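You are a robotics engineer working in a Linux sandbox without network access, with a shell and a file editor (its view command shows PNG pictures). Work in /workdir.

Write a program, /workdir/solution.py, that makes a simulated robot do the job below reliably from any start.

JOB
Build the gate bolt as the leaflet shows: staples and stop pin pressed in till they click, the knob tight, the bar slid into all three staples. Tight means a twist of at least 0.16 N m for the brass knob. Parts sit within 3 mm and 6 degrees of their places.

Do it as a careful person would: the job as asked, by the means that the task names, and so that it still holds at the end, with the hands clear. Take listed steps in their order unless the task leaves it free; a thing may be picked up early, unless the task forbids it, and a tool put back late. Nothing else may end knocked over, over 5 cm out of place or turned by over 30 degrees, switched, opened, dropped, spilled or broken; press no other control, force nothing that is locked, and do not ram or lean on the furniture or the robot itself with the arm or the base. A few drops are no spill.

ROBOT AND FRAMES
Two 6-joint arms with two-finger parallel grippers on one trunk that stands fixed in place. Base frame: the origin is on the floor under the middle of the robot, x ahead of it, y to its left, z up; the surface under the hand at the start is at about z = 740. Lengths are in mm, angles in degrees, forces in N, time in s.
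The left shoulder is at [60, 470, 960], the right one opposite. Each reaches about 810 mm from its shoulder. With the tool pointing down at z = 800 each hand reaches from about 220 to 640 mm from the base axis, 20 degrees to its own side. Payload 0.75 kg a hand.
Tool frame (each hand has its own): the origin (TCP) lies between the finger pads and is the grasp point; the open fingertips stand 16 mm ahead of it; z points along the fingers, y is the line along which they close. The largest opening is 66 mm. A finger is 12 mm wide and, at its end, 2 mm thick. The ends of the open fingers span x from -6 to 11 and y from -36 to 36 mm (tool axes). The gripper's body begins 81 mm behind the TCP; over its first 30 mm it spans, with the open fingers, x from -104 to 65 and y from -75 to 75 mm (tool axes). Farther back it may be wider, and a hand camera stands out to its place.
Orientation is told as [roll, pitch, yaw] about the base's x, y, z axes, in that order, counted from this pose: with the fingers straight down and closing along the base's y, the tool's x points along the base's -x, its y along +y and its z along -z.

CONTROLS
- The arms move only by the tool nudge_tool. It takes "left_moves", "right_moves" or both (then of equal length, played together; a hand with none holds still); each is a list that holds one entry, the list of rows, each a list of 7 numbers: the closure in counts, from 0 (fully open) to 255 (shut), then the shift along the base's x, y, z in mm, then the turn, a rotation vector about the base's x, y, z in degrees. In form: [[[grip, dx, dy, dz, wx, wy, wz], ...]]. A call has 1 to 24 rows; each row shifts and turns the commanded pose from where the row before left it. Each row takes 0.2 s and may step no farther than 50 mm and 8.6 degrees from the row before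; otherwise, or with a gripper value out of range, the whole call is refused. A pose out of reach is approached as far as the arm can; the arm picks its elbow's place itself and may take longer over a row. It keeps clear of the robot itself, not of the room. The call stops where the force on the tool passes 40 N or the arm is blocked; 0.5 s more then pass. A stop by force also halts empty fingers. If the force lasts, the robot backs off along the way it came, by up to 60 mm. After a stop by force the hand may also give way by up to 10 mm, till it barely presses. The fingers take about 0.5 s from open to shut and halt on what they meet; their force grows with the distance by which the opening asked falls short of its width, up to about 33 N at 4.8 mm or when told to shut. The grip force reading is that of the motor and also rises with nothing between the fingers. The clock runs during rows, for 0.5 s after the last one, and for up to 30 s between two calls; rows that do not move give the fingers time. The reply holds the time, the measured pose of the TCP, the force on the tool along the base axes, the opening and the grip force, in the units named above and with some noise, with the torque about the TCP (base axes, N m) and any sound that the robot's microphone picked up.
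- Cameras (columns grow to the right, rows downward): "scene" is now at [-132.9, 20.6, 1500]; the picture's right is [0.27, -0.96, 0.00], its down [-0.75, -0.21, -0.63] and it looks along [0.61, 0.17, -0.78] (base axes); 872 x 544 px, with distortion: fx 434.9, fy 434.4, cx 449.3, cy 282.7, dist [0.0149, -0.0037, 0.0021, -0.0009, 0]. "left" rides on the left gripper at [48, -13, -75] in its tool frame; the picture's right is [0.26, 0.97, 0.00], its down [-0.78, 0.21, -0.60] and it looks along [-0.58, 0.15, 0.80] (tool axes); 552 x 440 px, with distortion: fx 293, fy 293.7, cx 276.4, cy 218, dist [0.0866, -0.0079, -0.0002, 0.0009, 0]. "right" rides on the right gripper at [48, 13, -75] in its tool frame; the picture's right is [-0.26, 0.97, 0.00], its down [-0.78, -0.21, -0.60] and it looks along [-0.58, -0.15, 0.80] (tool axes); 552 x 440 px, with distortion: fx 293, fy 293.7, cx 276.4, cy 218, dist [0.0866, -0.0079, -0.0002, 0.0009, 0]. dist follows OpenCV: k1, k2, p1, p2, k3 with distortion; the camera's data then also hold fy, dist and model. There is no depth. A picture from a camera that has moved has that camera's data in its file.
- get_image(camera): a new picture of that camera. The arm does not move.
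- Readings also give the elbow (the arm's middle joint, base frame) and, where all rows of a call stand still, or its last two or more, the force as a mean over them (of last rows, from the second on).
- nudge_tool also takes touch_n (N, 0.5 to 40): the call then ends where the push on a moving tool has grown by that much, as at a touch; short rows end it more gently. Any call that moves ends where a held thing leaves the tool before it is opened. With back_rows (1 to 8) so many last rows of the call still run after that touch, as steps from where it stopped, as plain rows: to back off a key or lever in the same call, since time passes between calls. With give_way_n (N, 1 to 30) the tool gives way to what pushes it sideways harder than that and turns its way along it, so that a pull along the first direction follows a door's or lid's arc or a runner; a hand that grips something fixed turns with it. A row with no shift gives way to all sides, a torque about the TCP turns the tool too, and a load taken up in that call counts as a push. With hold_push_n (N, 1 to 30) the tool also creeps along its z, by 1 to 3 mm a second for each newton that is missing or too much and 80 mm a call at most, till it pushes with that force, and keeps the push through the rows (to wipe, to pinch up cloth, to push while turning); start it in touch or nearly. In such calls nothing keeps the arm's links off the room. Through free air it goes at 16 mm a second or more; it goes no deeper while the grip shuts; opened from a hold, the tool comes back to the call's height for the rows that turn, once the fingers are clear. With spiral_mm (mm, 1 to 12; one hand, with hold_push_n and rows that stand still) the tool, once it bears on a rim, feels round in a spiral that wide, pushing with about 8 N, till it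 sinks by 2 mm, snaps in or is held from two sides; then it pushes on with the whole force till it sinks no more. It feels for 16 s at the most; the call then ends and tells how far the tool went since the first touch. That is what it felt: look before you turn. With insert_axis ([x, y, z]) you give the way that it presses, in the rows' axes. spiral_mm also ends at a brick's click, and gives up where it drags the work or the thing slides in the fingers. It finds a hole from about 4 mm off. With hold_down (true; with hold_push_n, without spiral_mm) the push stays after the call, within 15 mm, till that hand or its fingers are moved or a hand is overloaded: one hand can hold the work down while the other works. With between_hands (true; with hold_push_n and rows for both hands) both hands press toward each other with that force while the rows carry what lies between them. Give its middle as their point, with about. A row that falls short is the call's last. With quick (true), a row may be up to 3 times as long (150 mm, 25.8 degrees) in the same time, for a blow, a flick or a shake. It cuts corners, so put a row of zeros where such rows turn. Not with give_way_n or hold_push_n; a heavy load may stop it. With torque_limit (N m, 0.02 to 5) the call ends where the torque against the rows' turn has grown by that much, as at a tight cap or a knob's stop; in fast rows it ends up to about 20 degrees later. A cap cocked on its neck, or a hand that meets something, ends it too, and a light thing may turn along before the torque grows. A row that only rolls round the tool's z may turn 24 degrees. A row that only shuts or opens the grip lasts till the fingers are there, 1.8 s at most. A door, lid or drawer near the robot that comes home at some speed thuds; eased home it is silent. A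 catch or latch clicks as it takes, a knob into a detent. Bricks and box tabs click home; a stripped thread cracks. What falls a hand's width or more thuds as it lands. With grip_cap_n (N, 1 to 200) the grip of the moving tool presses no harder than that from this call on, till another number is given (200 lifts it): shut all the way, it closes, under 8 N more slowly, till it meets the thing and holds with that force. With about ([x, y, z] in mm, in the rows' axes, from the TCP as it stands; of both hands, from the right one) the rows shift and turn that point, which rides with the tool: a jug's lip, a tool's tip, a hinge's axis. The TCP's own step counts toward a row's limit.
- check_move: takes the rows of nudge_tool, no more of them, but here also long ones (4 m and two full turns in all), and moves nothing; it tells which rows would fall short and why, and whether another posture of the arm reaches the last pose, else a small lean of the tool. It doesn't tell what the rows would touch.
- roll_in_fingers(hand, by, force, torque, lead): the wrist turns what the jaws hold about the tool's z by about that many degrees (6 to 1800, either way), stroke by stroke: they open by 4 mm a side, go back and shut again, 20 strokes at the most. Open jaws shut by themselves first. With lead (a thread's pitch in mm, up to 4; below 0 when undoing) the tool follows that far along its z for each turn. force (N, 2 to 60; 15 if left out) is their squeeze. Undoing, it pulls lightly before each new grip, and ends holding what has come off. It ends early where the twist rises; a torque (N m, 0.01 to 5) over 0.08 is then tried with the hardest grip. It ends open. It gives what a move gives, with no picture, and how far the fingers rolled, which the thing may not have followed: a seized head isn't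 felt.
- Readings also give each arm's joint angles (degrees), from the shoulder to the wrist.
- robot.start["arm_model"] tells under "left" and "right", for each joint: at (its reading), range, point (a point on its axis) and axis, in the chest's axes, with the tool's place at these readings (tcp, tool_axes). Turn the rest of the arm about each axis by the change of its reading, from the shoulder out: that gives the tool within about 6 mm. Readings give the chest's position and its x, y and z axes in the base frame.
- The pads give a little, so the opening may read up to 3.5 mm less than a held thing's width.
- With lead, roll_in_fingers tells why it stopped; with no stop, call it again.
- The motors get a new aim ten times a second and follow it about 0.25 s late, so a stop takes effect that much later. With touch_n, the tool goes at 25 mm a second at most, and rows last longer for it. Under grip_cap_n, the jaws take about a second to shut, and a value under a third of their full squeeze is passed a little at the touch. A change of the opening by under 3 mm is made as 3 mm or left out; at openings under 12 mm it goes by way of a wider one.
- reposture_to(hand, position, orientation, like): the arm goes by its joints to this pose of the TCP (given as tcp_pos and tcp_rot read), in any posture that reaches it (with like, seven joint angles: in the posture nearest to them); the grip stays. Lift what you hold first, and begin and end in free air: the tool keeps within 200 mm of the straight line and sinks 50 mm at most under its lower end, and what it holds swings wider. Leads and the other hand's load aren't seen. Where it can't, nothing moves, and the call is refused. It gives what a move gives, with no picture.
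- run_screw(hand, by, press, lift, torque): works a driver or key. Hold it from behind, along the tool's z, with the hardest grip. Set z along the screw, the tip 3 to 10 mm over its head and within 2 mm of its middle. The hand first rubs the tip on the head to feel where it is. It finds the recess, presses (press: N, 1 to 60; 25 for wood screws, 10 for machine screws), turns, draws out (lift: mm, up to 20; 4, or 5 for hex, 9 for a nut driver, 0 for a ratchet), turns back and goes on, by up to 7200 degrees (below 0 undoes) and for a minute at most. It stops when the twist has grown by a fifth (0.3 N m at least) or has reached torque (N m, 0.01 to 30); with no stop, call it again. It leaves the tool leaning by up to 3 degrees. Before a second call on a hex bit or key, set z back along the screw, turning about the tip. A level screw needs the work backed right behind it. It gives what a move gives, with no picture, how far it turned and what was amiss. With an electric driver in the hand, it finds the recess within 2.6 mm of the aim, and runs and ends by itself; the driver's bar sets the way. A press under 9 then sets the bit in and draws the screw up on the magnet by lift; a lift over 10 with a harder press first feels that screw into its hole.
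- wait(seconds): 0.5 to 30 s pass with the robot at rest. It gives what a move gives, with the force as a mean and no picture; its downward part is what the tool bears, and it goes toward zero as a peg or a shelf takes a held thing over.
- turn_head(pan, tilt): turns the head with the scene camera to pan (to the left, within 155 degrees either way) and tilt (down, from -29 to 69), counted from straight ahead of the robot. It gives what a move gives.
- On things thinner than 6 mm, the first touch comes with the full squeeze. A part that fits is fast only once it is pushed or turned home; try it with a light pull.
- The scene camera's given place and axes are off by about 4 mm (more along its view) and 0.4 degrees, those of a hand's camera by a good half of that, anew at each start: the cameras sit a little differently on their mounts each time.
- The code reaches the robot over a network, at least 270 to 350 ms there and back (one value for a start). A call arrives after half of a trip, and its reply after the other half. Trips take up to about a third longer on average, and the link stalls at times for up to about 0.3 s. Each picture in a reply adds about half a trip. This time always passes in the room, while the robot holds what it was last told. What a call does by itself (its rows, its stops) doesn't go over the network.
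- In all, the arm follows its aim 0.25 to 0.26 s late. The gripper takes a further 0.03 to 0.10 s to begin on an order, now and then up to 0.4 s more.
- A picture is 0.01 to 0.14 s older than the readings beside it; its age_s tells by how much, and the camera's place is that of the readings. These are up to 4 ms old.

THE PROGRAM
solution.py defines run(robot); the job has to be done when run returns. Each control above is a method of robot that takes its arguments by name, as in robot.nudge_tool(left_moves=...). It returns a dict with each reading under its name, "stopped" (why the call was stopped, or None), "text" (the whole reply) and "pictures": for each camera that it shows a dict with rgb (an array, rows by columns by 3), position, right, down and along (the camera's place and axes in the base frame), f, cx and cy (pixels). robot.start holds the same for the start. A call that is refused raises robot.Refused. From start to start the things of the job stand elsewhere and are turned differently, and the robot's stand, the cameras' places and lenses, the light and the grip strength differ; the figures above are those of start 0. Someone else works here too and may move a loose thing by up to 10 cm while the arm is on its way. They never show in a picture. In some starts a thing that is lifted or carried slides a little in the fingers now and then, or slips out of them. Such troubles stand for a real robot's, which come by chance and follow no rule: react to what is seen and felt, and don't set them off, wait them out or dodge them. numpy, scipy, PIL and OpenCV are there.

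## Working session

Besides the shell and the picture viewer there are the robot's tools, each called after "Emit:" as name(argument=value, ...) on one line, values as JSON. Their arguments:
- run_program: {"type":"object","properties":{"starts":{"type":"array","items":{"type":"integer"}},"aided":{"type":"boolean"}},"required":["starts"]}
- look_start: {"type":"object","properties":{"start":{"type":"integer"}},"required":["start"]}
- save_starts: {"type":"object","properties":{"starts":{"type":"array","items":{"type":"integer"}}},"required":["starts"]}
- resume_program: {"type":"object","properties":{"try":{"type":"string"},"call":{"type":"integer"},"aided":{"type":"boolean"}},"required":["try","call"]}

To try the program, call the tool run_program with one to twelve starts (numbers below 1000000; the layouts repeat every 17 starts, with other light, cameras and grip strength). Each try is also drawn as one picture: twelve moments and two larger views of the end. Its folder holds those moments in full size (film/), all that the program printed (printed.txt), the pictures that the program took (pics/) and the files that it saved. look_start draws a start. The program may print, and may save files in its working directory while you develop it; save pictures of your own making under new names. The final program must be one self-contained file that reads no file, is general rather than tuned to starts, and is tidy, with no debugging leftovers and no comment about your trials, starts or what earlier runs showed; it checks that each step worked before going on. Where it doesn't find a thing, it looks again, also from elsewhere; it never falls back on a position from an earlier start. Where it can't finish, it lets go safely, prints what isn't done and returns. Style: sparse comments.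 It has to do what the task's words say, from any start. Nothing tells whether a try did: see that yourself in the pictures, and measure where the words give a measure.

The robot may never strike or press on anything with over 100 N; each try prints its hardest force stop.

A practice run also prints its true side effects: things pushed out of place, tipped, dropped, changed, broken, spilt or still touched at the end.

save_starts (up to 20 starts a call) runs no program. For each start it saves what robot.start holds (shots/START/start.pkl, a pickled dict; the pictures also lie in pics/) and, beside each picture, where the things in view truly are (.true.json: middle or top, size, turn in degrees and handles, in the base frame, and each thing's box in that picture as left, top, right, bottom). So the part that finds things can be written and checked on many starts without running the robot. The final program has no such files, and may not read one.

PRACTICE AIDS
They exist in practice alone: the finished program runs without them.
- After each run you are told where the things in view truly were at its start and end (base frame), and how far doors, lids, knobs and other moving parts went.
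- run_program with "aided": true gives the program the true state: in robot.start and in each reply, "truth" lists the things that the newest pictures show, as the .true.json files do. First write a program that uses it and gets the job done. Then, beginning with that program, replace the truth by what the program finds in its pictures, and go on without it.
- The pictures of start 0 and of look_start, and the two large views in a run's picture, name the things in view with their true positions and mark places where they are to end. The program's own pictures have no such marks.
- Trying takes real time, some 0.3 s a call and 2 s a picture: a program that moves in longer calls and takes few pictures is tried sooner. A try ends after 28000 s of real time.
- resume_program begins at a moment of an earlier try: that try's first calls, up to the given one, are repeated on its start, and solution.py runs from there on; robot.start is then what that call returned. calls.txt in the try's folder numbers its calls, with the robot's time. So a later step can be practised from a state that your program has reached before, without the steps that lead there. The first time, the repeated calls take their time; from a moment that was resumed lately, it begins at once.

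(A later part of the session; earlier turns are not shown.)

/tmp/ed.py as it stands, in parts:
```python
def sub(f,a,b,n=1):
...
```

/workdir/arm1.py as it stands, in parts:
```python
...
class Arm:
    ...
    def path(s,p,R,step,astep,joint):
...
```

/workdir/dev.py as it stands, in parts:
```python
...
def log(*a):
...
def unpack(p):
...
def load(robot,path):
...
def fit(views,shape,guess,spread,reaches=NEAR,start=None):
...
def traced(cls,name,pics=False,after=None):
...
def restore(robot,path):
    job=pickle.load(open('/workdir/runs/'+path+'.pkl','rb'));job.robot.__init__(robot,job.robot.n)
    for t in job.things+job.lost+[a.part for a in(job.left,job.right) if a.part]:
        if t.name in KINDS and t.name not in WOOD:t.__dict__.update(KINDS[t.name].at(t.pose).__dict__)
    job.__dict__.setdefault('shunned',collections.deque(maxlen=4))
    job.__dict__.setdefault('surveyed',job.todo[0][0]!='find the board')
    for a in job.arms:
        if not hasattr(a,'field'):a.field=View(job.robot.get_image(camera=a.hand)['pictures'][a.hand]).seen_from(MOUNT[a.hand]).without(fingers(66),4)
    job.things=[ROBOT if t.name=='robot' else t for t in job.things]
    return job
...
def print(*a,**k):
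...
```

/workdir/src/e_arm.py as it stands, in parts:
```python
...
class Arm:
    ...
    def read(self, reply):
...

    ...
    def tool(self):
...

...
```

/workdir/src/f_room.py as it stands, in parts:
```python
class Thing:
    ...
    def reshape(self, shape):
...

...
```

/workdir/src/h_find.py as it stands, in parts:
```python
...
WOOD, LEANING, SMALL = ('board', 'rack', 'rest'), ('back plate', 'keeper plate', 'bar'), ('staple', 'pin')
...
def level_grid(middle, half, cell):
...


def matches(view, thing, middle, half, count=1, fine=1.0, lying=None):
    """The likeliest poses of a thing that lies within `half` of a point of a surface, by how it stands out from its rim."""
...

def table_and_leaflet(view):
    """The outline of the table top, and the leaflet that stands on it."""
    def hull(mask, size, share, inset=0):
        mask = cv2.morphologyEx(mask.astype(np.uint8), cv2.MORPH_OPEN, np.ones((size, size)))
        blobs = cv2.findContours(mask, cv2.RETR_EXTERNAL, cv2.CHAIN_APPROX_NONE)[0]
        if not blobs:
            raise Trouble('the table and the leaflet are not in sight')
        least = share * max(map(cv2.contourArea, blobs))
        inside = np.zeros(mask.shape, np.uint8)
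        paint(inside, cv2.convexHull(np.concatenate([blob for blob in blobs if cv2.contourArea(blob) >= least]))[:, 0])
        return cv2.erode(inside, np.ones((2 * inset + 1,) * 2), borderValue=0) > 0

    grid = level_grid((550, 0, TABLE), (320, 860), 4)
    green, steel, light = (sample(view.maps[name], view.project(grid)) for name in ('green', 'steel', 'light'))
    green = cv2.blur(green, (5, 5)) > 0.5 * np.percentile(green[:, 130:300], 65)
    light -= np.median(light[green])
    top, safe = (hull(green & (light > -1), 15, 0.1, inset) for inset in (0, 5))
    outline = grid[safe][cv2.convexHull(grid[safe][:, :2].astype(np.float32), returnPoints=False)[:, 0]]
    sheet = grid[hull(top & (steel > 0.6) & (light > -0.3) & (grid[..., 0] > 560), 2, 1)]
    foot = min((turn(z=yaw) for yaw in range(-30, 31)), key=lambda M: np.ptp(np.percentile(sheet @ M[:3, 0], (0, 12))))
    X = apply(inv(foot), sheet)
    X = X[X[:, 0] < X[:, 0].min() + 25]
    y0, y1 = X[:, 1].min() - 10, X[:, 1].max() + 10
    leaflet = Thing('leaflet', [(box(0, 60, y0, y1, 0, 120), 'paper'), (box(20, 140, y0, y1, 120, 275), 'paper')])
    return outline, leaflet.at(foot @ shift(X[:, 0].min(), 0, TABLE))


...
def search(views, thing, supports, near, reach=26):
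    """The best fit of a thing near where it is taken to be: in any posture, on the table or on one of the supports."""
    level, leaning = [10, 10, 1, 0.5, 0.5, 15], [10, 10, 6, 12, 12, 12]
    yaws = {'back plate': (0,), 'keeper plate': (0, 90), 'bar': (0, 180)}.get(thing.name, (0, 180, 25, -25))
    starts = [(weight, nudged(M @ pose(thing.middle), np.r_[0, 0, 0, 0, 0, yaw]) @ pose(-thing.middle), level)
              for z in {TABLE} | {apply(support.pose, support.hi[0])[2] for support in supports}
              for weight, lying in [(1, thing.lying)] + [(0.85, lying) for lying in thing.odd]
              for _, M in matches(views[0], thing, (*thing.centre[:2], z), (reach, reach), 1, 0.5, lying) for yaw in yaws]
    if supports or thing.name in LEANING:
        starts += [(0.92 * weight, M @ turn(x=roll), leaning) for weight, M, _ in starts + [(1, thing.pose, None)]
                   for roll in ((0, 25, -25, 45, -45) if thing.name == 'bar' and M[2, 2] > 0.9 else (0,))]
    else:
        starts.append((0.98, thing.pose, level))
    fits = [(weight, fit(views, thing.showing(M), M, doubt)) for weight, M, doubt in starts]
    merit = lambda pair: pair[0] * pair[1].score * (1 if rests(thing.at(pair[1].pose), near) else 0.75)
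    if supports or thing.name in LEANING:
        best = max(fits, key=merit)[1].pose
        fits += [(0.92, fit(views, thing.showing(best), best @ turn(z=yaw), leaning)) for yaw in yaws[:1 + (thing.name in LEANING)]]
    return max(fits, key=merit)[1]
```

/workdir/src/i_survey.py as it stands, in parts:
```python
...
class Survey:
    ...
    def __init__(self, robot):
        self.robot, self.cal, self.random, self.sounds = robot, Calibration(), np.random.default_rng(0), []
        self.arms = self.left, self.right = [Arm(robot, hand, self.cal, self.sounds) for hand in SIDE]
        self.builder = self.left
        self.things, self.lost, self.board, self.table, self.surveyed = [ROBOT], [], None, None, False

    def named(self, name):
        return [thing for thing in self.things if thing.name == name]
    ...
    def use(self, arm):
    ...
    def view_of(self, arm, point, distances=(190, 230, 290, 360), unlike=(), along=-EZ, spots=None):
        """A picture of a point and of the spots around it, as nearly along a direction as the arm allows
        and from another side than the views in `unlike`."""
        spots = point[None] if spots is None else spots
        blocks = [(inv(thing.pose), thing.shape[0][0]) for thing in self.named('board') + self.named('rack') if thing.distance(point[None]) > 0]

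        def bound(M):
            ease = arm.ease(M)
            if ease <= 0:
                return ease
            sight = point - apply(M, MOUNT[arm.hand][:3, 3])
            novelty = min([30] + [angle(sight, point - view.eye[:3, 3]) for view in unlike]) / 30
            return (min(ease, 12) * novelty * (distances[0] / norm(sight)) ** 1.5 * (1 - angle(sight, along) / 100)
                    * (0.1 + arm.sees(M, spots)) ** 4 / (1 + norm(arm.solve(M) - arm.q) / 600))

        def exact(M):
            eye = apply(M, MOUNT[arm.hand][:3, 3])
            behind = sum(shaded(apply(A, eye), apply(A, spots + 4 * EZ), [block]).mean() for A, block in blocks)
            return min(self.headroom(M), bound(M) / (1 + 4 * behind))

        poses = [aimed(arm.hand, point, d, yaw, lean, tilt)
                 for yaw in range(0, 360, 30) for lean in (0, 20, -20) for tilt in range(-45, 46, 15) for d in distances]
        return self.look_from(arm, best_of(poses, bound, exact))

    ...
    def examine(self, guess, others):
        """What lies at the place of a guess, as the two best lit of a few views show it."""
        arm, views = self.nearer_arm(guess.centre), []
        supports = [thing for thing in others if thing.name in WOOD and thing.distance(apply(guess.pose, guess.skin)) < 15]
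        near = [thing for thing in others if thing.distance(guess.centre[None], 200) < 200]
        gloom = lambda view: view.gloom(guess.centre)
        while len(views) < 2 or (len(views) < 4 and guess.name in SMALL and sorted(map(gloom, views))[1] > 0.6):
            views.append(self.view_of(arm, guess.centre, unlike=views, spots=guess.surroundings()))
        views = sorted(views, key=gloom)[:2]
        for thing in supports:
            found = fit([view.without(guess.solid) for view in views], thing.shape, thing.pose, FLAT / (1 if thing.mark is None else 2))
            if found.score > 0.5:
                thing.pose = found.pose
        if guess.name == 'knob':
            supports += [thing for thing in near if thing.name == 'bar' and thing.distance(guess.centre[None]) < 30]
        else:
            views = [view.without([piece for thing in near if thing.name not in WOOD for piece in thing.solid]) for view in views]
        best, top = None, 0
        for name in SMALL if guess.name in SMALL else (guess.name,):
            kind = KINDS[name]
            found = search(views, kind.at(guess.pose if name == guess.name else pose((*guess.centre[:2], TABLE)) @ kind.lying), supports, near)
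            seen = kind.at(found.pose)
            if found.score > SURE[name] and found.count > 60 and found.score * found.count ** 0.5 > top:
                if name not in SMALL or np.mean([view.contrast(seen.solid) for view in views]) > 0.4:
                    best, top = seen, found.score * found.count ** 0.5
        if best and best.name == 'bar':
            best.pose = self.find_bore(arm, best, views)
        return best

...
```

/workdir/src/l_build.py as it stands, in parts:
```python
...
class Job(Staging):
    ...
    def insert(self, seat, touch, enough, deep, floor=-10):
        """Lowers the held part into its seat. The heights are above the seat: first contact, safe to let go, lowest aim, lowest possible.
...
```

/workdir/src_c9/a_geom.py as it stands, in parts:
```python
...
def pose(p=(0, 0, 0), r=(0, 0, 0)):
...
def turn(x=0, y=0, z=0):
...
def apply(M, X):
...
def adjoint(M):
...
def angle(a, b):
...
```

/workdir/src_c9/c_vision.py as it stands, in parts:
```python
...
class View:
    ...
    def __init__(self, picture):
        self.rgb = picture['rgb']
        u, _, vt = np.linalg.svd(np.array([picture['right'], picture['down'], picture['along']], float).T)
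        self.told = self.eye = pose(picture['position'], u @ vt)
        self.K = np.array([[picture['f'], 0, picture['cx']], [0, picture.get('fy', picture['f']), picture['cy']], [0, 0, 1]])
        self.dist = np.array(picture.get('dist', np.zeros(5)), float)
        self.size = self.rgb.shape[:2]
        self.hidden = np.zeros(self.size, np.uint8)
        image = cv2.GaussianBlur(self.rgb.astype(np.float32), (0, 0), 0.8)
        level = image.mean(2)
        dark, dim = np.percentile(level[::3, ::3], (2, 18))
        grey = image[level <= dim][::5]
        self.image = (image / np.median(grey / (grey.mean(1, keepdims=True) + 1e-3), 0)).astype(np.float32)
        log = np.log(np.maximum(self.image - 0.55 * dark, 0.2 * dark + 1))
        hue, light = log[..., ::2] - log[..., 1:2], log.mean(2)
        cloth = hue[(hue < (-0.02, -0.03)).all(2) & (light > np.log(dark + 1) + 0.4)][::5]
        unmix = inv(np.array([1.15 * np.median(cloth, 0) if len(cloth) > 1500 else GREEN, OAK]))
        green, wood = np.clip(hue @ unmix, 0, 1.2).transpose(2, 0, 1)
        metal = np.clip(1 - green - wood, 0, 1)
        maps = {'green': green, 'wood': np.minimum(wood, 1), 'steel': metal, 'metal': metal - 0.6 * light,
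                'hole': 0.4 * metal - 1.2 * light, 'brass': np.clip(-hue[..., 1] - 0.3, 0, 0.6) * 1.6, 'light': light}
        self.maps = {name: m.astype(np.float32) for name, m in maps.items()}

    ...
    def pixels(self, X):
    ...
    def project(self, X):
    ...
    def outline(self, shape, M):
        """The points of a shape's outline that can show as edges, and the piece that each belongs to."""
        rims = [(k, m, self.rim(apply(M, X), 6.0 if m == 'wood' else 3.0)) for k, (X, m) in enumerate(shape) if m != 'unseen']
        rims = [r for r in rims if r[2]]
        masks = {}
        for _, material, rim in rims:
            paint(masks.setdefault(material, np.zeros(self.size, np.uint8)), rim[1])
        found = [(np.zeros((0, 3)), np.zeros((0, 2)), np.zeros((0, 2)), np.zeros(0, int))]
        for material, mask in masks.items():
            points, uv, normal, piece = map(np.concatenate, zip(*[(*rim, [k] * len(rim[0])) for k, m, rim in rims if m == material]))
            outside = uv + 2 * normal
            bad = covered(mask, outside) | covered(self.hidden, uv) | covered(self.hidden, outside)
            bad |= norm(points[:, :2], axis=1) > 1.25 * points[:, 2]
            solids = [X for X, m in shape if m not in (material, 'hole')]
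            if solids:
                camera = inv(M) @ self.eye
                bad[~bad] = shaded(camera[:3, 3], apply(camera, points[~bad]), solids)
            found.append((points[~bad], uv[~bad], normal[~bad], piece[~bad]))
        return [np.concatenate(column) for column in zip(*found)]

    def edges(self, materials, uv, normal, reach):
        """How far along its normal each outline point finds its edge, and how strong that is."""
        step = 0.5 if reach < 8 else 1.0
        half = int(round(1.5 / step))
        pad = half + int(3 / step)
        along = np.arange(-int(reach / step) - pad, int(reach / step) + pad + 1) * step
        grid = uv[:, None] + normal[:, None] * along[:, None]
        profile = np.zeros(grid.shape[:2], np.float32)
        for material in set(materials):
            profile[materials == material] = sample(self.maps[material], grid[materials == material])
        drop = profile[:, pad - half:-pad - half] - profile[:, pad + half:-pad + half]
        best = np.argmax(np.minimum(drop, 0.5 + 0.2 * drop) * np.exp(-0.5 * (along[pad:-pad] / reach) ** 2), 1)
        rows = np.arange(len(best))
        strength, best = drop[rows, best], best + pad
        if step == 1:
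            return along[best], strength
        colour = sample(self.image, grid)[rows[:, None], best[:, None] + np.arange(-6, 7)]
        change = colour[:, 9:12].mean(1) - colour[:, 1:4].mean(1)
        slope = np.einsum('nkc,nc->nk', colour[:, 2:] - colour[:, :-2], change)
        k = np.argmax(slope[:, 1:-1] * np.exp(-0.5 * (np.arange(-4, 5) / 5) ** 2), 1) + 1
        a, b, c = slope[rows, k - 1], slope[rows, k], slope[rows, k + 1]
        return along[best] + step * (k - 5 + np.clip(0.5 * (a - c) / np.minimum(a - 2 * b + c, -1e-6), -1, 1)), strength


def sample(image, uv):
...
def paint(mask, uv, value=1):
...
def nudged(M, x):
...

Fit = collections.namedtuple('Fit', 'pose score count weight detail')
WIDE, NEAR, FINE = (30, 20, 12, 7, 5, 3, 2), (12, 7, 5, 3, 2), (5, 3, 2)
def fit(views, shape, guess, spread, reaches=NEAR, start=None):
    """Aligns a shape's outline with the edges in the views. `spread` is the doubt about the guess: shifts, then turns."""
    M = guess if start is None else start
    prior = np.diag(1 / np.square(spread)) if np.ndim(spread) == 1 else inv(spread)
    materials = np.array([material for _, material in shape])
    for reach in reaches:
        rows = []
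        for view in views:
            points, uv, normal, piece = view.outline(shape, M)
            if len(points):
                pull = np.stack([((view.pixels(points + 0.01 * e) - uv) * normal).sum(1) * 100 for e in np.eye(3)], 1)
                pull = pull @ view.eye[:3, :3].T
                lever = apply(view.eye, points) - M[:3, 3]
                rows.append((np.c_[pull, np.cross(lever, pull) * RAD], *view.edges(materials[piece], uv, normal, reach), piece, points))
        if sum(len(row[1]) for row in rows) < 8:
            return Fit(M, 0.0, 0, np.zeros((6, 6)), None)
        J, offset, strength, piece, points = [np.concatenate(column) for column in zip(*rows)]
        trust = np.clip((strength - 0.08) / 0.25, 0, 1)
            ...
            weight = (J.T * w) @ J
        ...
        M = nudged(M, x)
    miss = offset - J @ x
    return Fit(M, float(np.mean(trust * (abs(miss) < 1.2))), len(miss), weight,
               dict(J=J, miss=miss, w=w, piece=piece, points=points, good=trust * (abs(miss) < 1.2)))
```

```bash
cd /workdir && cat src/l_build.py; cat smoke.py
```

```text
TWIST = 0.28


class Job(Staging):
    def __init__(self, robot):
        super().__init__(robot)
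        self.todo, self.built, self.troubled = list(self.steps()), {}, False

    def over(self, seat, height):
        return shift(z=height) @ self.board.pose @ seat @ inv(self.builder.hold)

    def sight(self):
        arm = self.builder
        view = arm.look()
        self.see_hold(arm, view)
        self.see_board(view.without(placed(arm.part.shape, view.tool @ arm.hold), 4))

    def insert(self, seat, touch, enough, deep, floor=-10):
        """Lowers the held part into its seat. The heights are above the seat: first contact, safe to let go, lowest aim, lowest possible.
        The camera judges depth least well, so further tries go nearer and farther."""
        arm = self.builder
        arm.travel(self.over(seat, touch + 28), self.things)
        for offset in (0, 1.6, -1.6, 0, 3.2, -3.2):
            arm.settle(self.over(seat, touch + 10), 2, 3)
            self.sight()
            if min(arm.ease(self.over(seat, enough)), self.leeway(self.over(seat, enough), arm.opening)) < -5:
                raise Trouble(f'the {arm.part.name} has swung too far in the fingers')
            point = apply(arm.hold, (0, 0, arm.part.lo[:, 2].min()))
            ray = (apply(arm.tool, point) - apply(arm.tool, MOUNT[arm.hand][:3, 3])) * [1, 1, 0]
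            aside = pose(offset * ray / norm(ray))
            arm.settle(aside @ self.over(seat, touch + 3), 0.7, 1.5, point)
            if floor < deep + arm.creep(aside @ self.over(seat, deep), point) < enough:
                return
            arm.rise(10)
        raise Trouble(f'the {arm.part.name} does not go in')

    def build_in(self, part, seat):
        """Counts a part as belonging to the board from now on."""
        self.things.remove(part)
        self.built[seat[0, 3], part.name] = part, seat
        self.reshape_board()

    def reshape_board(self):
        self.board.reshape(BOARD + [piece for part, seat in self.built.values() for piece in placed(part.shape, seat)])

    def put_in(self, part, seats, heights):
        seat = self.fetch(part, seats, seats)
        if seat is None:
            return self.seat_of(part, seats)
        self.insert(seat, *heights)
        self.release(self.builder)
        self.builder.rise(25, 15)
        return seat

    def lay_plate(self, name, x):
        part = self.named(name)[0]
        seat = self.put_in(part, [shift(x) @ turn(z=yaw) for yaw in (0, 180)], (8.6, 3.3, 0))
        self.locate(part)
        if self.seat_of(part, [seat, seat @ turn(z=180)]) is None:
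            raise Trouble(f'the {name} does not lie on its pegs')
        self.build_in(part, seat)

    def stand_in(self, name, seats, heights):
        effort = lambda part: (norm(part.centre - shoulder(self.builder.hand)) + 300 * (not self.plan_mount(part, self.seatings(part, seats)))
                               - 1000 * (self.seat_of(part, seats) is not None))
        part = min(self.named(name), key=effort)
        self.build_in(part, self.put_in(part, seats, heights))

    def fit_staple(self, x):
        if (x, 'staple') not in self.built:
            self.stand_in('staple', [shift(x, 0, 5) @ turn(z=yaw) for yaw in (0, 180)], (16, 12, 7))
        self.press_home('staple', x)

    def fit_pin(self):
        if (PIN_X, 'pin') not in self.built:
            self.stand_in('pin', [shift(PIN_X) @ turn(z=yaw) for yaw in range(0, 360, 15)], (14, 9.5, 5))
        self.press_home('pin', PIN_X)

    def press(self, spot, hardest):
        """Presses with the shut fingers on a spot of the board until something clicks.
        Returns how high above the spot they then are, and whether it did click."""
        arm, top = self.builder, apply(self.board.pose, spot)
        G = self.plan_touch(arm, top)
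        if G is None:
            raise Trouble('there is no room to press')
        point, relative = apply(inv(G), top), inv(self.board.pose) @ G
        self.shunned.append(shift(z=5) @ G)
        self.use(arm).open_to(0)
        arm.travel(shift(z=40) @ G, self.things)
        self.see_board(arm.look())
        G = self.board.pose @ relative
        arm.settle(shift(z=12) @ G, 1.0, 2, point)
        arm.creep(shift(z=1.5) @ G, point)
        free, before = arm.bias, len(self.sounds)
        for force in range(7, hardest + 1, 6):
            aim = arm.trim(shift(z=-arm.miss(G, point)[2]) @ G, point, np.array([2, 2, 1, 3, 3, 3])) + arm.lean(-force * EZ, point)
            if arm.send([(arm.aim + aim) / 2, aim], still=4) or self.sounds[before:] or arm.miss(G, point)[2] > 4:
                break
        height = -arm.miss(G, point)[2]
        arm.relax(free)
        arm.rise(30)
        return height, any('snap' in sound or 'click' in sound for sound in self.sounds[before:])

    def press_home(self, name, x, tries=3):
        """A part that does not click may be home already; then its height tells."""
        part, seat = self.built[x, name]
        for n in range(4):
            height, clicked = self.press(apply(seat, (0, 0, part.hi[:, 2].max())), 37 if name == 'pin' else 25 + 3 * n)
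            if clicked or (n + 1 >= tries and -3 < height < 1.2):
                return
        if height < 0:
            self.lost.append(part.at(self.board.pose @ self.built.pop((x, name))[1]))
            self.reshape_board()
        raise Trouble(f'the {name} does not click home')

    def start_bar(self):
        """Guides the bar through the first staple, its nose down on the plate, until the plate can bear it."""
        arm, bar = self.builder, self.named('bar')[0]
        at = lambda x, height, y=0: self.over(shift(x, y, 11) @ turn(y=2), height)
        if self.fetch(bar, [shift(-163, 0, 11)], [shift(x, 0, 11) for x in range(-140, 50, 3)]) is None:
            return
        arm.travel(at(-163, 40), self.things)
        arm.settle(at(-163, 16), 1.5, 2.5)
        self.sight()
        nose, way = apply(arm.hold, (87, 0, 0)), self.board.pose[:3, 0]
        arm.settle(at(-163, 6), 0.8, 1.0, nose)
        for y in (0, 0, 0.8, -0.8, 1.6, -1.6):
            arm.settle(at(-161, 2.6, y), 0.7, 0.7, nose)
            if arm.creep(at(-136, 2.6, y), nose, 2.5, way) < 6:
                break
        else:
            arm.settle(at(-165, 3), 1.5, 1.5, nose)
            raise Trouble('the bar does not enter the staple')
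        try:
            for x, height in ((-116, 1.8), (-98, 1.2), (-80, 0.8)):
                arm.creep(at(x, height, y), TIP, 5, way)
        finally:
            self.release(arm)
        arm.rise(40)
        self.see_bar(bar, BORE)

    def see_bar(self, bar, feature):
        """Measures by its bore or its knob how far the bar is slid in."""
        x, views = (inv(self.board.pose) @ bar.pose)[0, 3], []
        for _ in range(2):
            views.append(self.view_of(self.builder, apply(bar.pose, (BORE_X, 0, 6)), unlike=views))
        self.see_board(*[view.without(placed(BAR + feature, bar.pose), 3) for view in views])
        B = self.board.pose
        A = adjoint(pose(r=B[:3, :3]))
        doubt = A @ np.diag([4, 0.8, 0.1, 0.1, 0.1, 0.1]) ** 2 @ A.T
        found = max((fit(views, feature, B @ shift(x + d, 0, 11), doubt, (7, 5, 3, 2)) for d in (0, 5, -5, 10, -10)), key=lambda f: f.score)
        if found.score < 0.45:
            raise Trouble('the bar is not where it was put')
        bar.pose = found.pose
        return (inv(B) @ bar.pose)[0, 3]

    def slide(self, bar, stroke):
        """Pushes the bar at one end with the shut fingers, so that it finds its own way through the staples."""
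        arm, way = self.builder, self.board.pose[:3, 0] * np.sign(stroke)
        end = apply(bar.pose, (-95 * np.sign(stroke), 0, -1.5))
        options = []
        for sign, tilt in itertools.product((1, -1), range(-16, 33, 8)):
            across = np.cross(EZ, way)
            G = grasp(end, rot(-across * tilt) @ -EZ, across * sign)
            lead = ((apply(G, PUSHER) - end) @ way).max()
            options.append((pose(-way * (lead + 5)) @ G, 1 - abs(tilt - 10) / 60))
        ends = lambda G: (G, pose(way * (abs(stroke) + 5)) @ G)
        choice = best_of(options, lambda o: o[1] * min(arm.ease(*ends(o[0])), 14),
                         lambda o: o[1] * (8 + min(self.leeway(G, 0, bar) for G in ends(o[0]))))
        if choice is None:
            raise Trouble('the bar is out of reach')
        G = choice[0]
        arm.open_to(0)
        arm.travel(shift(z=30) @ G, self.things)
        with self.trying(G):
            self.reach_down(arm, G)
        free = arm.bias
        bar.pose = pose(way * (arm.shove(G, way, abs(stroke) + 5) - 5)) @ bar.pose
        arm.bias = free
        arm.follow(arm.line(pose(-5 * way) @ arm.tool))
        arm.rise(30)

    def slide_home(self, feature):
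        bar, extra, last = self.named('bar')[0], 0, 0
        for n in range(7):
            stroke = BAR_X - self.see_bar(bar, feature)
            if abs(stroke) < 1 + 0.2 * n:
                return
            extra, last = min(extra + abs(stroke) / 2, 1.5) if stroke * last > 0 else 0, stroke
            self.slide(bar, stroke + (0.8 + extra) * np.sign(stroke))
        raise Trouble('the bar does not slide home')

    def bore(self):
        return inv(self.board.pose) @ self.named('bar')[0].pose @ shift(BORE_X, 0, 6)

    def fit_knob(self):
        knob = self.named('knob')[0]
        if self.knob_height(knob) > 8.5:
            self.put_in(knob, [self.bore() @ turn(z=yaw) for yaw in range(0, 360, 15)], (7, 6.85, 3, 4))
            if self.knob_height(knob) > 8.5:
                raise Trouble('the knob does not stand in the bore')
        self.tighten(knob)
        if self.knob_height(knob) > 2.5:
            raise Trouble('the knob is not down on the bar')

    def knob_height(self, knob):
        """Measures how high the knob stands in the bore. Out of it, its height counts as endless."""
        bar, seat, views = self.named('bar')[0], self.board.pose @ self.bore(), []
        while len(views) < 4 and norm(knob.centre - seat[:3, 3]) < 30:
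            for _ in range(2):
                views.append(self.view_of(self.builder, apply(seat, (0, 0, 20)), unlike=views))
            self.see_board(*[view.without(bar.solid + knob.solid, 3) for view in views[-2:]])
            found = max((fit(views[-2:], KNOB, seat @ shift(z=z), [2.5, 2.5, 3, 3, 3, 0.1]) for z in (0, 5)), key=lambda found: found.score)
            off = untwist(inv(seat) @ found.pose)
            if found.score > 0.6 and norm(off[:2]) < 6 and norm(off[3:5]) < 12 and off[2] > -2.5:
                knob.pose, bar.pose = found.pose, bar.pose @ shift(off[0])
                return off[2]
        return np.inf

    def twist_reading(self):
        return self.builder.reply[self.builder.hand + '_moment'][2]

    def tighten(self, knob):
        """Screws the knob in from above, a wrist's turn at a time."""
        arm, frictions = self.builder, []
        spin, middle = SIDE[arm.hand] * np.eye(6)[5], np.zeros(3)
        seat = (self.board.pose @ self.bore())[2, 3]
        for _ in range(14):
            G = pose(apply(knob.pose, (0, 0, 10)) + TIP[2] * EZ, DOWN[:3, :3])
            if arm.ease(G @ turn(z=-arm.solve(G) @ spin)) < 0:
                raise Trouble('the knob is out of reach')
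            G = G @ turn(z=-158 - arm.solve(G) @ spin)
            arm.open_to(44)
            if norm(arm.miss(G, middle)[:3]) > 8:
                arm.travel(shift(z=30) @ G, self.things)
            else:
                arm.follow(arm.sweep(arm.q - (158 + arm.q @ spin) * spin))
            arm.settle(G, 0.7, 1.2, middle)
            arm.send([arm.aim + 3 * spin], still=3)
            frictions.append(self.twist_reading())
            arm.open_to(0)
            if not 21 < arm.opening < 29:
                raise Trouble('the grip on the knob failed')
            arm.send([arm.aim + arm.lean(-4 * EZ)])
            start, twist_ = arm.q @ spin, self.turn_knob(spin, np.median(frictions))
            knob.pose = shift(z=max(seat - knob.pose[2, 3], (start - arm.q @ spin) / 360)) @ knob.pose
            if twist_ > 0.19:
                break
        else:
            raise Trouble('the knob does not get tight')
        arm.open_to(44)
        arm.rise(40)

    def turn_knob(self, spin, friction):
        """One stroke, in small steps once the knob resists. Returns the greatest twist that it bore."""
        arm, peak, small = self.builder, 0, 0
        while arm.aim @ spin < 155 and peak < TWIST:
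            if small:
                arm.send([arm.aim + spin], still=4)
                small -= 1
                peak = max(peak, self.twist_reading() - friction)
            else:
                stopped = arm.send([arm.aim + a * spin for a in np.arange(4, min(80, 160 - arm.aim @ spin), 4)], torque_limit=0.1)
                small = 18 * bool(stopped or self.twist_reading() - friction > 0.11)
            if arm.opening < 21:
                raise Trouble('the knob has left the fingers')
            if small == 1 and peak > 0.19:
                break
        return peak

    def attempt(self, step, *args):
        for _ in range(10):
            try:
                if self.troubled:
                    self.recover()
                return step(*args)
            except (Trouble, self.robot.Refused) as trouble:
                print(f'Trying again, as {trouble}.')
                self.troubled = True
        raise Trouble('it went wrong too often')

    def recover(self):
        for arm in self.arms:
            self.let_go(arm)
        if self.surveyed:
            before = self.board.pose
            self.review()
            for part in self.things:
                if part.carry and (abs(apply(inv(before), part.centre) - 25 * EZ) < (150, 58, 25)).all():
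                    part.pose = self.board.pose @ inv(before) @ part.pose
            self.seek(*map(copy.copy, self.lost))
        self.troubled = False

    def steps(self):
        yield 'find the board', self.survey
        yield 'find the parts', self.seek
        yield 'choose an arm', self.choose_builder
        yield 'bring the board within reach', self.bring_board
        yield 'lay the back plate on its pegs', self.lay_plate, 'back plate', -10
        yield 'lay the keeper plate on its pegs', self.lay_plate, 'keeper plate', 102
        for n, x in enumerate(STAPLE_X, 1):
            yield f'press staple {n} in', self.fit_staple, x
        yield 'start the bar', self.start_bar
        yield 'slide the bar in', self.slide_home, BORE
        yield 'screw the knob in', self.fit_knob
        yield 'bring the bar back to its place', self.slide_home, placed(KNOB, shift(BORE_X, 0, 6))
        yield 'press the stop pin in', self.fit_pin

    def build(self):
        while self.todo:
            self.attempt(*self.todo[0][1:])
            self.todo.pop(0)
            if any('pop' in sound for sound in self.sounds):
                self.todo[:0] = [(f'press the {name} home again', self.press_home, name, x, 1) for x, name in self.built if name in SMALL]
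            self.sounds.clear()
            self.shunned.clear()

    def withdraw(self):
        for arm in self.arms:
            try:
                self.let_go(arm)
                self.park(arm)
            except (Trouble, self.robot.Refused) as trouble:
                print(f'The {arm.hand} hand is not parked, as {trouble}.')


def run(robot):
    job = Job(robot)
    try:
        job.build()
        print('The gate bolt is built.')
    except Trouble as trouble:
        print(f'Giving up, as {trouble}. Not done:', ', '.join(step[0] for step in job.todo) + '.')
    finally:
        job.withdraw()
import os,pickle,runpy,sys,shutil
os.makedirs('/tmp/smoke',exist_ok=True);os.chdir('/tmp/smoke')
if os.path.exists('log.txt'):os.remove('log.txt')
class Done(BaseException):pass
class R:
    start=pickle.load(open('/workdir/shots/3/start.pkl','rb'));n=0
    class Refused(Exception):pass
    def __getattr__(s,k):
        def f(**a):
            R.n+=1
            if R.n>6:raise Done
            return dict(R.start,stopped=None)
        return f
try:runpy.run_path('/workdir/solution.py')['run'](R())
except Done:print('smoke ok',R.n)
```

```bash
cd /workdir && rm -rf src_c10 && cp -r src src_c10 && cat /tmp/ed.py && cat > /tmp/e1.py <<'E'
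from ed import sub
sub('c_vision.py',"""'brass': np.clip(-hue[..., 1] - 0.3, 0, 0.6) * 1.6, 'light': light}""",
"""'brass': np.clip(-hue[..., 1] - 0.3, 0, 0.6) * 1.6,
                'light': light, 'gleam': 3 * np.minimum(np.log((level + 0.1) / (dark + 0.1)), 0.3)}""")
sub('c_vision.py','''    def edges(self, materials, uv, normal, reach):
        """How far along its normal each outline point finds its edge, and how strong that is."""
        step = 0.5 if reach < 8 else 1.0
        half = int(round(1.5 / step))
        pad = half + int(3 / step)
        along = np.arange(-int(reach / step) - pad, int(reach / step) + pad + 1) * step
        grid = uv[:, None] + normal[:, None] * along[:, None]
        profile = np.zeros(grid.shape[:2], np.float32)
        for material in set(materials):
            profile[materials == material] = sample(self.maps[material], grid[materials == material])
        drop = profile[:, pad - half:-pad - half] - profile[:, pad + half:-pad + half]
        best = np.argmax(np.minimum(drop, 0.5 + 0.2 * drop) * np.exp(-0.5 * (along[pad:-pad] / reach) ** 2), 1)
        rows = np.arange(len(best))
        strength, best = drop[rows, best], best + pad
        if step == 1:
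            return along[best], strength
        colour = sample(self.image, grid)[rows[:, None], best[:, None] + np.arange(-6, 7)]
''','''    def drops(self, materials, uv, across):
        """How much each row's material falls off across its pixels. Deep shade has no hue, but it is darker than metal."""
        inner, outer, drop = uv - across[:, None], uv + across[:, None], np.zeros(uv.shape[:2], np.float32)
        fall = lambda name, rows: sample(self.maps[name], inner[rows]) - sample(self.maps[name], outer[rows])
        for material in set(materials):
            rows = materials == material
            drop[rows] = np.maximum(fall(material, rows), np.minimum(fall('gleam', rows), 0.35) if material == 'metal' else -1)
        return drop

    def edges(self, materials, uv, normal, reach):
        """How far along its normal each outline point finds its edge, and how strong that is."""
        step, span = (0.5, 1.5) if reach < 8 else (1, 2)
        along = np.arange(-reach, reach + step, step)
        grid = uv[:, None] + normal[:, None] * along[:, None]
        drop = self.drops(materials, grid, span * normal)
        best = np.argmax(np.minimum(drop, 0.5 + 0.2 * drop) * np.exp(-0.5 * (along / reach) ** 2), 1)
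        rows = np.arange(len(best))
        strength = drop[rows, best]
        if step == 1:
            return along[best], strength
        colour = sample(self.image, grid[rows, best, None] + normal[:, None] * step * np.arange(-6, 7)[:, None])
''')
sub('c_vision.py',"""Fit = collections.namedtuple('Fit', 'pose score count weight detail')""","""Fit = collections.namedtuple('Fit', 'pose score count weight')""")
sub('c_vision.py',"""*view.edges(materials[piece], uv, normal, reach), piece, points))""","""*view.edges(materials[piece], uv, normal, reach)))""")
sub('c_vision.py',"""np.zeros((6, 6)), None)
        J, offset, strength, piece, points =""","""np.zeros((6, 6)))
        J, offset, strength =""")
sub('c_vision.py',""", len(miss), weight,
               dict(J=J, miss=miss, w=w, piece=piece, points=points, good=trust * (abs(miss) < 1.2)))""",""", len(miss), weight)""")
sub('c_vision.py',"""    materials = np.array([material for _, material in shape])
    for reach""","""    for reach""")
sub('c_vision.py',"""points, uv, normal, piece = view.outline(shape, M)""","""points, uv, normal, materials = view.outline(shape, M)""")
sub('c_vision.py',"materials[piece]","materials")
sub('c_vision.py','''        """The points of a shape's outline that can show as edges, and the piece that each belongs to."""
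        rims = [(k, m, self.rim(apply(M, X), 6.0 if m == 'wood' else 3.0)) for k, (X, m) in enumerate(shape) if m != 'unseen']
        rims = [r for r in rims if r[2]]
        masks = {}
        for _, material, rim in rims:
            paint(masks.setdefault(material, np.zeros(self.size, np.uint8)), rim[1])
        found = [(np.zeros((0, 3)), np.zeros((0, 2)), np.zeros((0, 2)), np.zeros(0, int))]
        for material, mask in masks.items():
            points, uv, normal, piece = map(np.concatenate, zip(*[(*rim, [k] * len(rim[0])) for k, m, rim in rims if m == material]))
''','''        """The points of a shape's outline that can show as edges, as `rim` gives them and with their materials."""
        rims = collections.defaultdict(list)
        for X, material in shape:
            rim = material != 'unseen' and self.rim(apply(M, X), 6.0 if material == 'wood' else 3.0)
            if rim:
                rims[material].append(rim)
        found = [(np.zeros((0, 3)), np.zeros((0, 2)), np.zeros((0, 2)), np.zeros(0, str))]
        for material, pieces in rims.items():
            mask = np.zeros(self.size, np.uint8)
            for rim in pieces:
                paint(mask, rim[1])
            points, uv, normal = map(np.concatenate, zip(*pieces))
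''')
sub('c_vision.py',"normal[~bad], piece[~bad]))","normal[~bad], np.full(len(uv), material)[~bad]))")
sub('h_find.py','''def table_and_leaflet(view):''','''def traced(views, thing, reach):
    """The pose, within reach of a thing's and turned in any way, in which its outline lies best on edges."""
    centre, offsets = thing.centre, level_grid((0, 0, 0), (reach, reach), 1.5).reshape(-1, 3)
    moves = [view.project(centre + offsets) - view.project(centre) for view in views]
    poses, scores = [pose(centre) @ turn(z=yaw) @ pose(-centre) @ thing.pose for yaw in range(0, 360, 10)], []
    for M in poses:
        outlines = [view.outline(thing.shape, M) for view in views]
        drops = np.concatenate([view.drops(materials, uv[:, None] + move, 1.5 * normal)
                                for view, move, (_, uv, normal, materials) in zip(views, moves, outlines)])
        scores.append(drops.clip(0, 0.35).sum(0) / (len(drops) + 10))
    k, j = divmod(np.argmax(scores), len(offsets))
    return pose(offsets[j]) @ poses[k]


def table_and_leaflet(view):''')
sub('h_find.py','''    starts = [(weight, nudged(M @ pose(thing.middle), np.r_[0, 0, 0, 0, 0, yaw]) @ pose(-thing.middle), level)
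              for z in {TABLE} | {apply(support.pose, support.hi[0])[2] for support in supports}
              for weight, lying in [(1, thing.lying)] + [(0.85, lying) for lying in thing.odd]
              for _, M in matches(views[0], thing, (*thing.centre[:2], z), (reach, reach), 1, 0.5, lying) for yaw in yaws]
''','''    spots = [(*thing.centre[:2], z) for z in {TABLE} | {apply(support.pose, support.hi[0])[2] for support in supports}]
    starts = [(weight, nudged(M @ pose(thing.middle), np.r_[0, 0, 0, 0, 0, yaw]) @ pose(-thing.middle), level)
              for point in spots for weight, lying in [(1, thing.lying)] + [(0.85, lying) for lying in thing.odd]
              for _, M in matches(views[0], thing, point, (reach, reach), 1, 0.5, lying) for yaw in yaws]
    if thing.name in SMALL:
        starts += [(1, outlined(views, thing.at(pose(point) @ thing.lying), reach), level) for point in spots]
''')
sub('h_find.py','def traced(views','def outlined(views')
sub('i_survey.py',"""        self.things, self.lost, self.board, self.table, self.surveyed = [ROBOT], [], None, None, False
""","""        self.things, self.lost, self.board, self.table, self.surveyed = [ROBOT], [], None, None, False
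        self.fruitless = collections.deque(maxlen=60)
""")
sub('i_survey.py','''        and from another side than the views in `unlike`."""
        spots = point[None] if spots is None else spots
''','''        and from another side than the views in `unlike` and those that were of no use."""
        spots = point[None] if spots is None else spots
        former = [view.eye[:3, 3] for view in unlike] + [eye for target, eye in self.fruitless if norm(target - point) < 30]
''')
sub('i_survey.py',"angle(sight, point - view.eye[:3, 3]) for view in unlike","angle(sight, point - eye) for eye in former")
sub('i_survey.py',"found.count > 60 and","found.count > (100 if name == 'staple' else 60) and")
sub('i_survey.py',"""        if best and best.name == 'bar':
            best.pose""","""        if best is None:
            self.fruitless += [(guess.centre, view.eye[:3, 3]) for view in views]
        elif best.name == 'bar':
            best.pose""")
sub('l_build.py',"""            self.sounds.clear()
            self.shunned.clear()""","""            for memory in (self.sounds, self.shunned, self.fruitless):
                memory.clear()""")
E
cd /tmp && python3 e1.py && cd /workdir && sed -i "s/    job.__dict__.setdefault('shunned',collections.deque(maxlen=4))/&;job.__dict__.setdefault('fruitless',collections.deque(maxlen=60))/" dev.py && ./build.sh dev && cp /tmp/R.pkl /tmp/R0.pkl && time python3 /tmp/ev.py; cat /tmp/h2.py
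```

```text
def sub(f,a,b,n=1):
    p='/workdir/src/'+f if not f.startswith('/') else f
    s=open(p).read();assert a in s,(f,a[:70]);open(p,'w').write(s.replace(a,b) if n==0 else s.replace(a,b,n))
smoke ok 7
staple as staple 186 score [0.58 0.6  0.64 0.78 0.92 0.92 0.94] contrast [0.47 0.48 0.49 0.68 0.82 0.83 0.85]
staple as pin 186 score [0.33 0.34 0.37 0.48 0.63 0.65 0.68] contrast [0.17 0.22 0.26 0.49 0.64 0.65 0.66]
pin as staple 63 score [0.21 0.22 0.22 0.32 0.43 0.44 0.44] contrast [0.22 0.22 0.24 0.44 0.56 0.57 0.59]
pin as pin 63 score [0.55 0.58 0.62 0.82 0.95 0.96 0.96] contrast [0.48 0.54 0.57 0.73 0.85 0.86 0.86]
None as staple 60 score [0.   0.02 0.11 0.2  0.54 0.54 0.81] contrast [-0.02 -0.02  0.01  0.12  0.29  0.6   0.68]
None as pin 60 score [0.   0.   0.13 0.2  0.46 0.5  0.54] contrast [-0.04 -0.02 -0.01  0.12  0.32  0.33  0.53]
052_start79/v0068_examine.pkl None staple 0 {'staple': [0.81, 195.0, 0.6, 0.0], 'pin': [0.39, 90.0, 0.31, 0.0]}
import sys;sys.path.insert(0,'/workdir')
from dev import *
rows=[];ims=[]
for f in sorted(glob.glob('/workdir/runs/0[45][04]_start*/v*_sight.pkl')):
    d=pickle.load(open(f,'rb'))
    vs,sh,gs,P=d[0];v=unpack(vs[0])
    name='bar' if sh[0][1]=='unseen' else 'knob' if sh[0][1]=='brass' else {4:'pin',3:'pin',2:'pin',5:'staple',9:'back',7:'keeper'}[len(sh)]
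    if name not in sys.argv[1:]:continue
    tips=v.tool@pose(TIP);A=adjoint(pose(tips[:3,3]-gs[:3,3],tips[:3,:3]))
    D=A@np.diag([2.5,.4,2.5,1,8,1])**2@A.T
    res=[fit([v],sh,gs,D,NEAR,tips@turn(y=a)@inv(tips)@gs) for a in (0,8,-8,16,-16)]
    f0=max(res,key=lambda r:r.score-.005*gap(r.pose,gs)[1])
    D=A@np.diag([4,.6,4,2,15,2])**2@A.T
    res=[fit([v],sh,gs,D,NEAR,tips@shift(x,0,z)@turn(y=a)@inv(tips)@gs) for a in (0,12,-12,24,-24,36,-36) for x,z in((0,0),(3,0),(-3,0),(0,3),(0,-3))]
    b=max(res,key=lambda r:r.score)
    rel=lambda M:untwist(inv(tips)@M@inv(gs)@tips).round(1)
    print(name,f.split('/')[-2]+':'+f.split('/')[-1][1:5],round(f0.score,2),rel(f0.pose),round(b.score,2),rel(b.pose))
    im=draw(v,sh,2,M=f0.pose);im=draw(v,sh,2,im,(0,255,0),M=b.pose)
    ims.append(cut(im,v.project(apply(gs,(0,0,12))[None])[0],2,280,380))
sheet(ims,7)
real	5m5.439s
user	9m38.797s
sys	0m3.027s
```

```bash
cd /workdir && cat > /tmp/g1.py <<'E'
import sys;sys.path.insert(0,'/workdir')
from dev import *
from multiprocessing import Pool
def do(f):
    out=[]
    for vs,sh,gs,P in pickle.load(open(f,'rb')):
        if not any(m=='metal' for _,m in sh):continue
        vs=[unpack(p) for p in vs];kind=f.split('_')[-1][:-4]
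        name='board' if sh[0][1]=='wood' else 'knob' if sh[0][1]=='brass' else {2:'pin',5:'staple',9:'back',7:'keeper'}.get(len(sh),'x')
        if kind=='sight' and name!='board':
            tips=vs[0].tool@pose(TIP);A=adjoint(pose(tips[:3,3]-gs[:3,3],tips[:3,:3]));D=A@np.diag([1.5,.4,1.5,1,3,1] if name in('back','keeper') else [2.5,.4,2.5,1,8,1])**2@A.T
        else:D=np.array([2,2,.6,.15,.15,.6]) if name=='board' else FLAT
        a=fit(vs,sh,gs,D)
        for v in vs:v.maps['gleam']=v.maps['gleam']*0
        b=fit(vs,sh,gs,D)
        out.append((kind,name,f,a.score-b.score,*gap(a.pose,b.pose),a.score))
    return out
if __name__=='__main__':
    R=sum(Pool(2).map(do,glob.glob('runs/05[23]_start*/v*_sight.pkl')+glob.glob('runs/053_start*/v*_confirm.pkl')),[])
    for key in sorted({r[:2] for r in R}):
        A=np.array([r[3:] for r in R if r[:2]==key]);print(key,len(A),'dscore',np.percentile(A[:,0],(0,50,100)),'dpos',np.percentile(A[:,1],(50,90,100)),'drot',np.percentile(A[:,2],(50,90,100)),'score',np.percentile(A[:,3],(0,10,50)))
    for r in R:
        if r[4]>.8:print(r[2],r[1],np.round(r[3:],2))
E
time python3 /tmp/g1.py
```

```text
('confirm', 'back') 16 dscore [0.   0.01 0.2 ] dpos [0.01 0.02 0.03] drot [0.01 0.02 0.03] score [0.78 0.81 0.94]
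('confirm', 'keeper') 18 dscore [-0.01  0.    0.41] dpos [0.   0.07 1.96] drot [0.   0.03 0.14] score [0.68 0.77 0.85]
('confirm', 'knob') 21 dscore [0.   0.   0.05] dpos [0.   0.02 0.07] drot [0.   0.03 0.23] score [0.66 0.78 0.88]
('confirm', 'pin') 22 dscore [-0.01  0.    0.1 ] dpos [0.   0.04 0.33] drot [0.   0.27 0.35] score [0.69 0.73 0.87]
('confirm', 'staple') 70 dscore [-0.04  0.04  0.17] dpos [0.05 0.18 0.59] drot [0.1  0.47 1.33] score [0.04 0.62 0.73]
('sight', 'back') 24 dscore [-0.    0.    0.12] dpos [0.01 0.03 0.07] drot [0.01 0.04 0.08] score [0.83 0.87 0.94]
('sight', 'board') 201 dscore [-0.01  0.    0.16] dpos [0.   0.04 0.98] drot [0.   0.01 0.41] score [0.53 0.82 0.92]
('sight', 'keeper') 30 dscore [-0.    0.04  0.18] dpos [0.02 0.11 0.31] drot [0.05 0.22 0.3 ] score [0.59 0.69 0.78]
('sight', 'knob') 26 dscore [-0.04  0.    0.05] dpos [0.05 0.1  0.15] drot [0.09 0.34 0.49] score [0.66 0.74 0.82]
('sight', 'pin') 32 dscore [-0.06  0.    0.05] dpos [0.04 0.23 0.75] drot [0.05 0.46 2.29] score [0.67 0.76 0.91]
('sight', 'staple') 67 dscore [-0.03  0.    0.05] dpos [0.01 0.06 0.19] drot [0.01 0.1  0.65] score [0.68 0.76 0.89]
runs/052_start68/v0180_sight.pkl board [0.09 0.98 0.38 0.87]
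runs/053_start87/v0173_confirm.pkl keeper [0.41 1.96 0.14 0.89]
real	0m34.775s
user	0m59.897s
sys	0m3.112s
```

```bash
cd /workdir && cat > /tmp/lint.py <<'E'
import ast,glob,re,collections,sys
src=''.join(open(f).read() for f in sorted(glob.glob('/workdir/src/*.py')));tree=ast.parse(src)
loads=collections.Counter()
for n in ast.walk(tree):
    if isinstance(n,ast.Name) and isinstance(n.ctx,ast.Load):loads[n.id]+=1
    if isinstance(n,ast.Attribute) and isinstance(n.ctx,ast.Load):loads[n.attr]+=1
G=set()
for n in tree.body:
    if isinstance(n,(ast.FunctionDef,ast.ClassDef)):G.add(n.name)
    elif isinstance(n,ast.Assign):G|={x.id for t in n.targets for x in ast.walk(t) if isinstance(x,ast.Name)}
    elif isinstance(n,(ast.Import,ast.ImportFrom)):G|={a.asname or a.name for a in n.names}
print('unused globals',[g for g in G if not loads[g]])
print('unused methods',[n.name for c in tree.body if isinstance(c,ast.ClassDef) for n in c.body if isinstance(n,ast.FunctionDef) and not loads[n.name]])
print('unused attrs',{n.attr for n in ast.walk(tree) if isinstance(n,ast.Attribute) and isinstance(n.ctx,ast.Store) and not loads[n.attr]})
tops=[n for n in tree.body if isinstance(n,ast.FunctionDef)]+[n for c in tree.body if isinstance(c,ast.ClassDef) for n in c.body if isinstance(n,ast.FunctionDef)]
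import builtins
for f in tops:
    st={x.id for x in ast.walk(f) if isinstance(x,ast.Name) and isinstance(x.ctx,ast.Store)}|{a.arg for a in ast.walk(f) if isinstance(a,ast.arg)}|{x.name for x in ast.walk(f) if isinstance(x,(ast.FunctionDef,ast.ExceptHandler)) and x is not f}
    ld={x.id for x in ast.walk(f) if isinstance(x,ast.Name) and isinstance(x.ctx,ast.Load)}
    if st&G:print(f.name,'shadows',st&G)
    if st-ld-{'_','self',None}:print(f.name,'unused',st-ld-{'_','self',None})
    if ld-st-G-set(dir(builtins)):print(f.name,'UNDEFINED',ld-st-G-set(dir(builtins)))
L=[len(l) for l in src.split('\n')];print(len(L),'lines', {k:sum(l>k for l in L) for k in(120,130,140,150)})
E
python3 /tmp/lint.py; grep -n "maps\[" src/*.py | grep -o "maps\['[a-z]*'\]" | sort | uniq -c; grep -h "heard" runs/05[0-3]*/log.txt | grep -o "heard: [a-z ,]*" | sort | uniq -c
```

```text
unused globals ['run']
unused methods ['on_level']
unused attrs set()
fit shadows {'spread'}
grips shadows {'gap'}
slanted shadows {'gap'}
rim shadows {'flat'}
press shadows {'spot'}
2089 lines {120: 86, 130: 38, 140: 11, 150: 0}
      2 maps['light']
      1 maps['steel']
      2 heard: pop
    136 heard: snap
      3 heard: thud
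      1 heard: thud, thud
```

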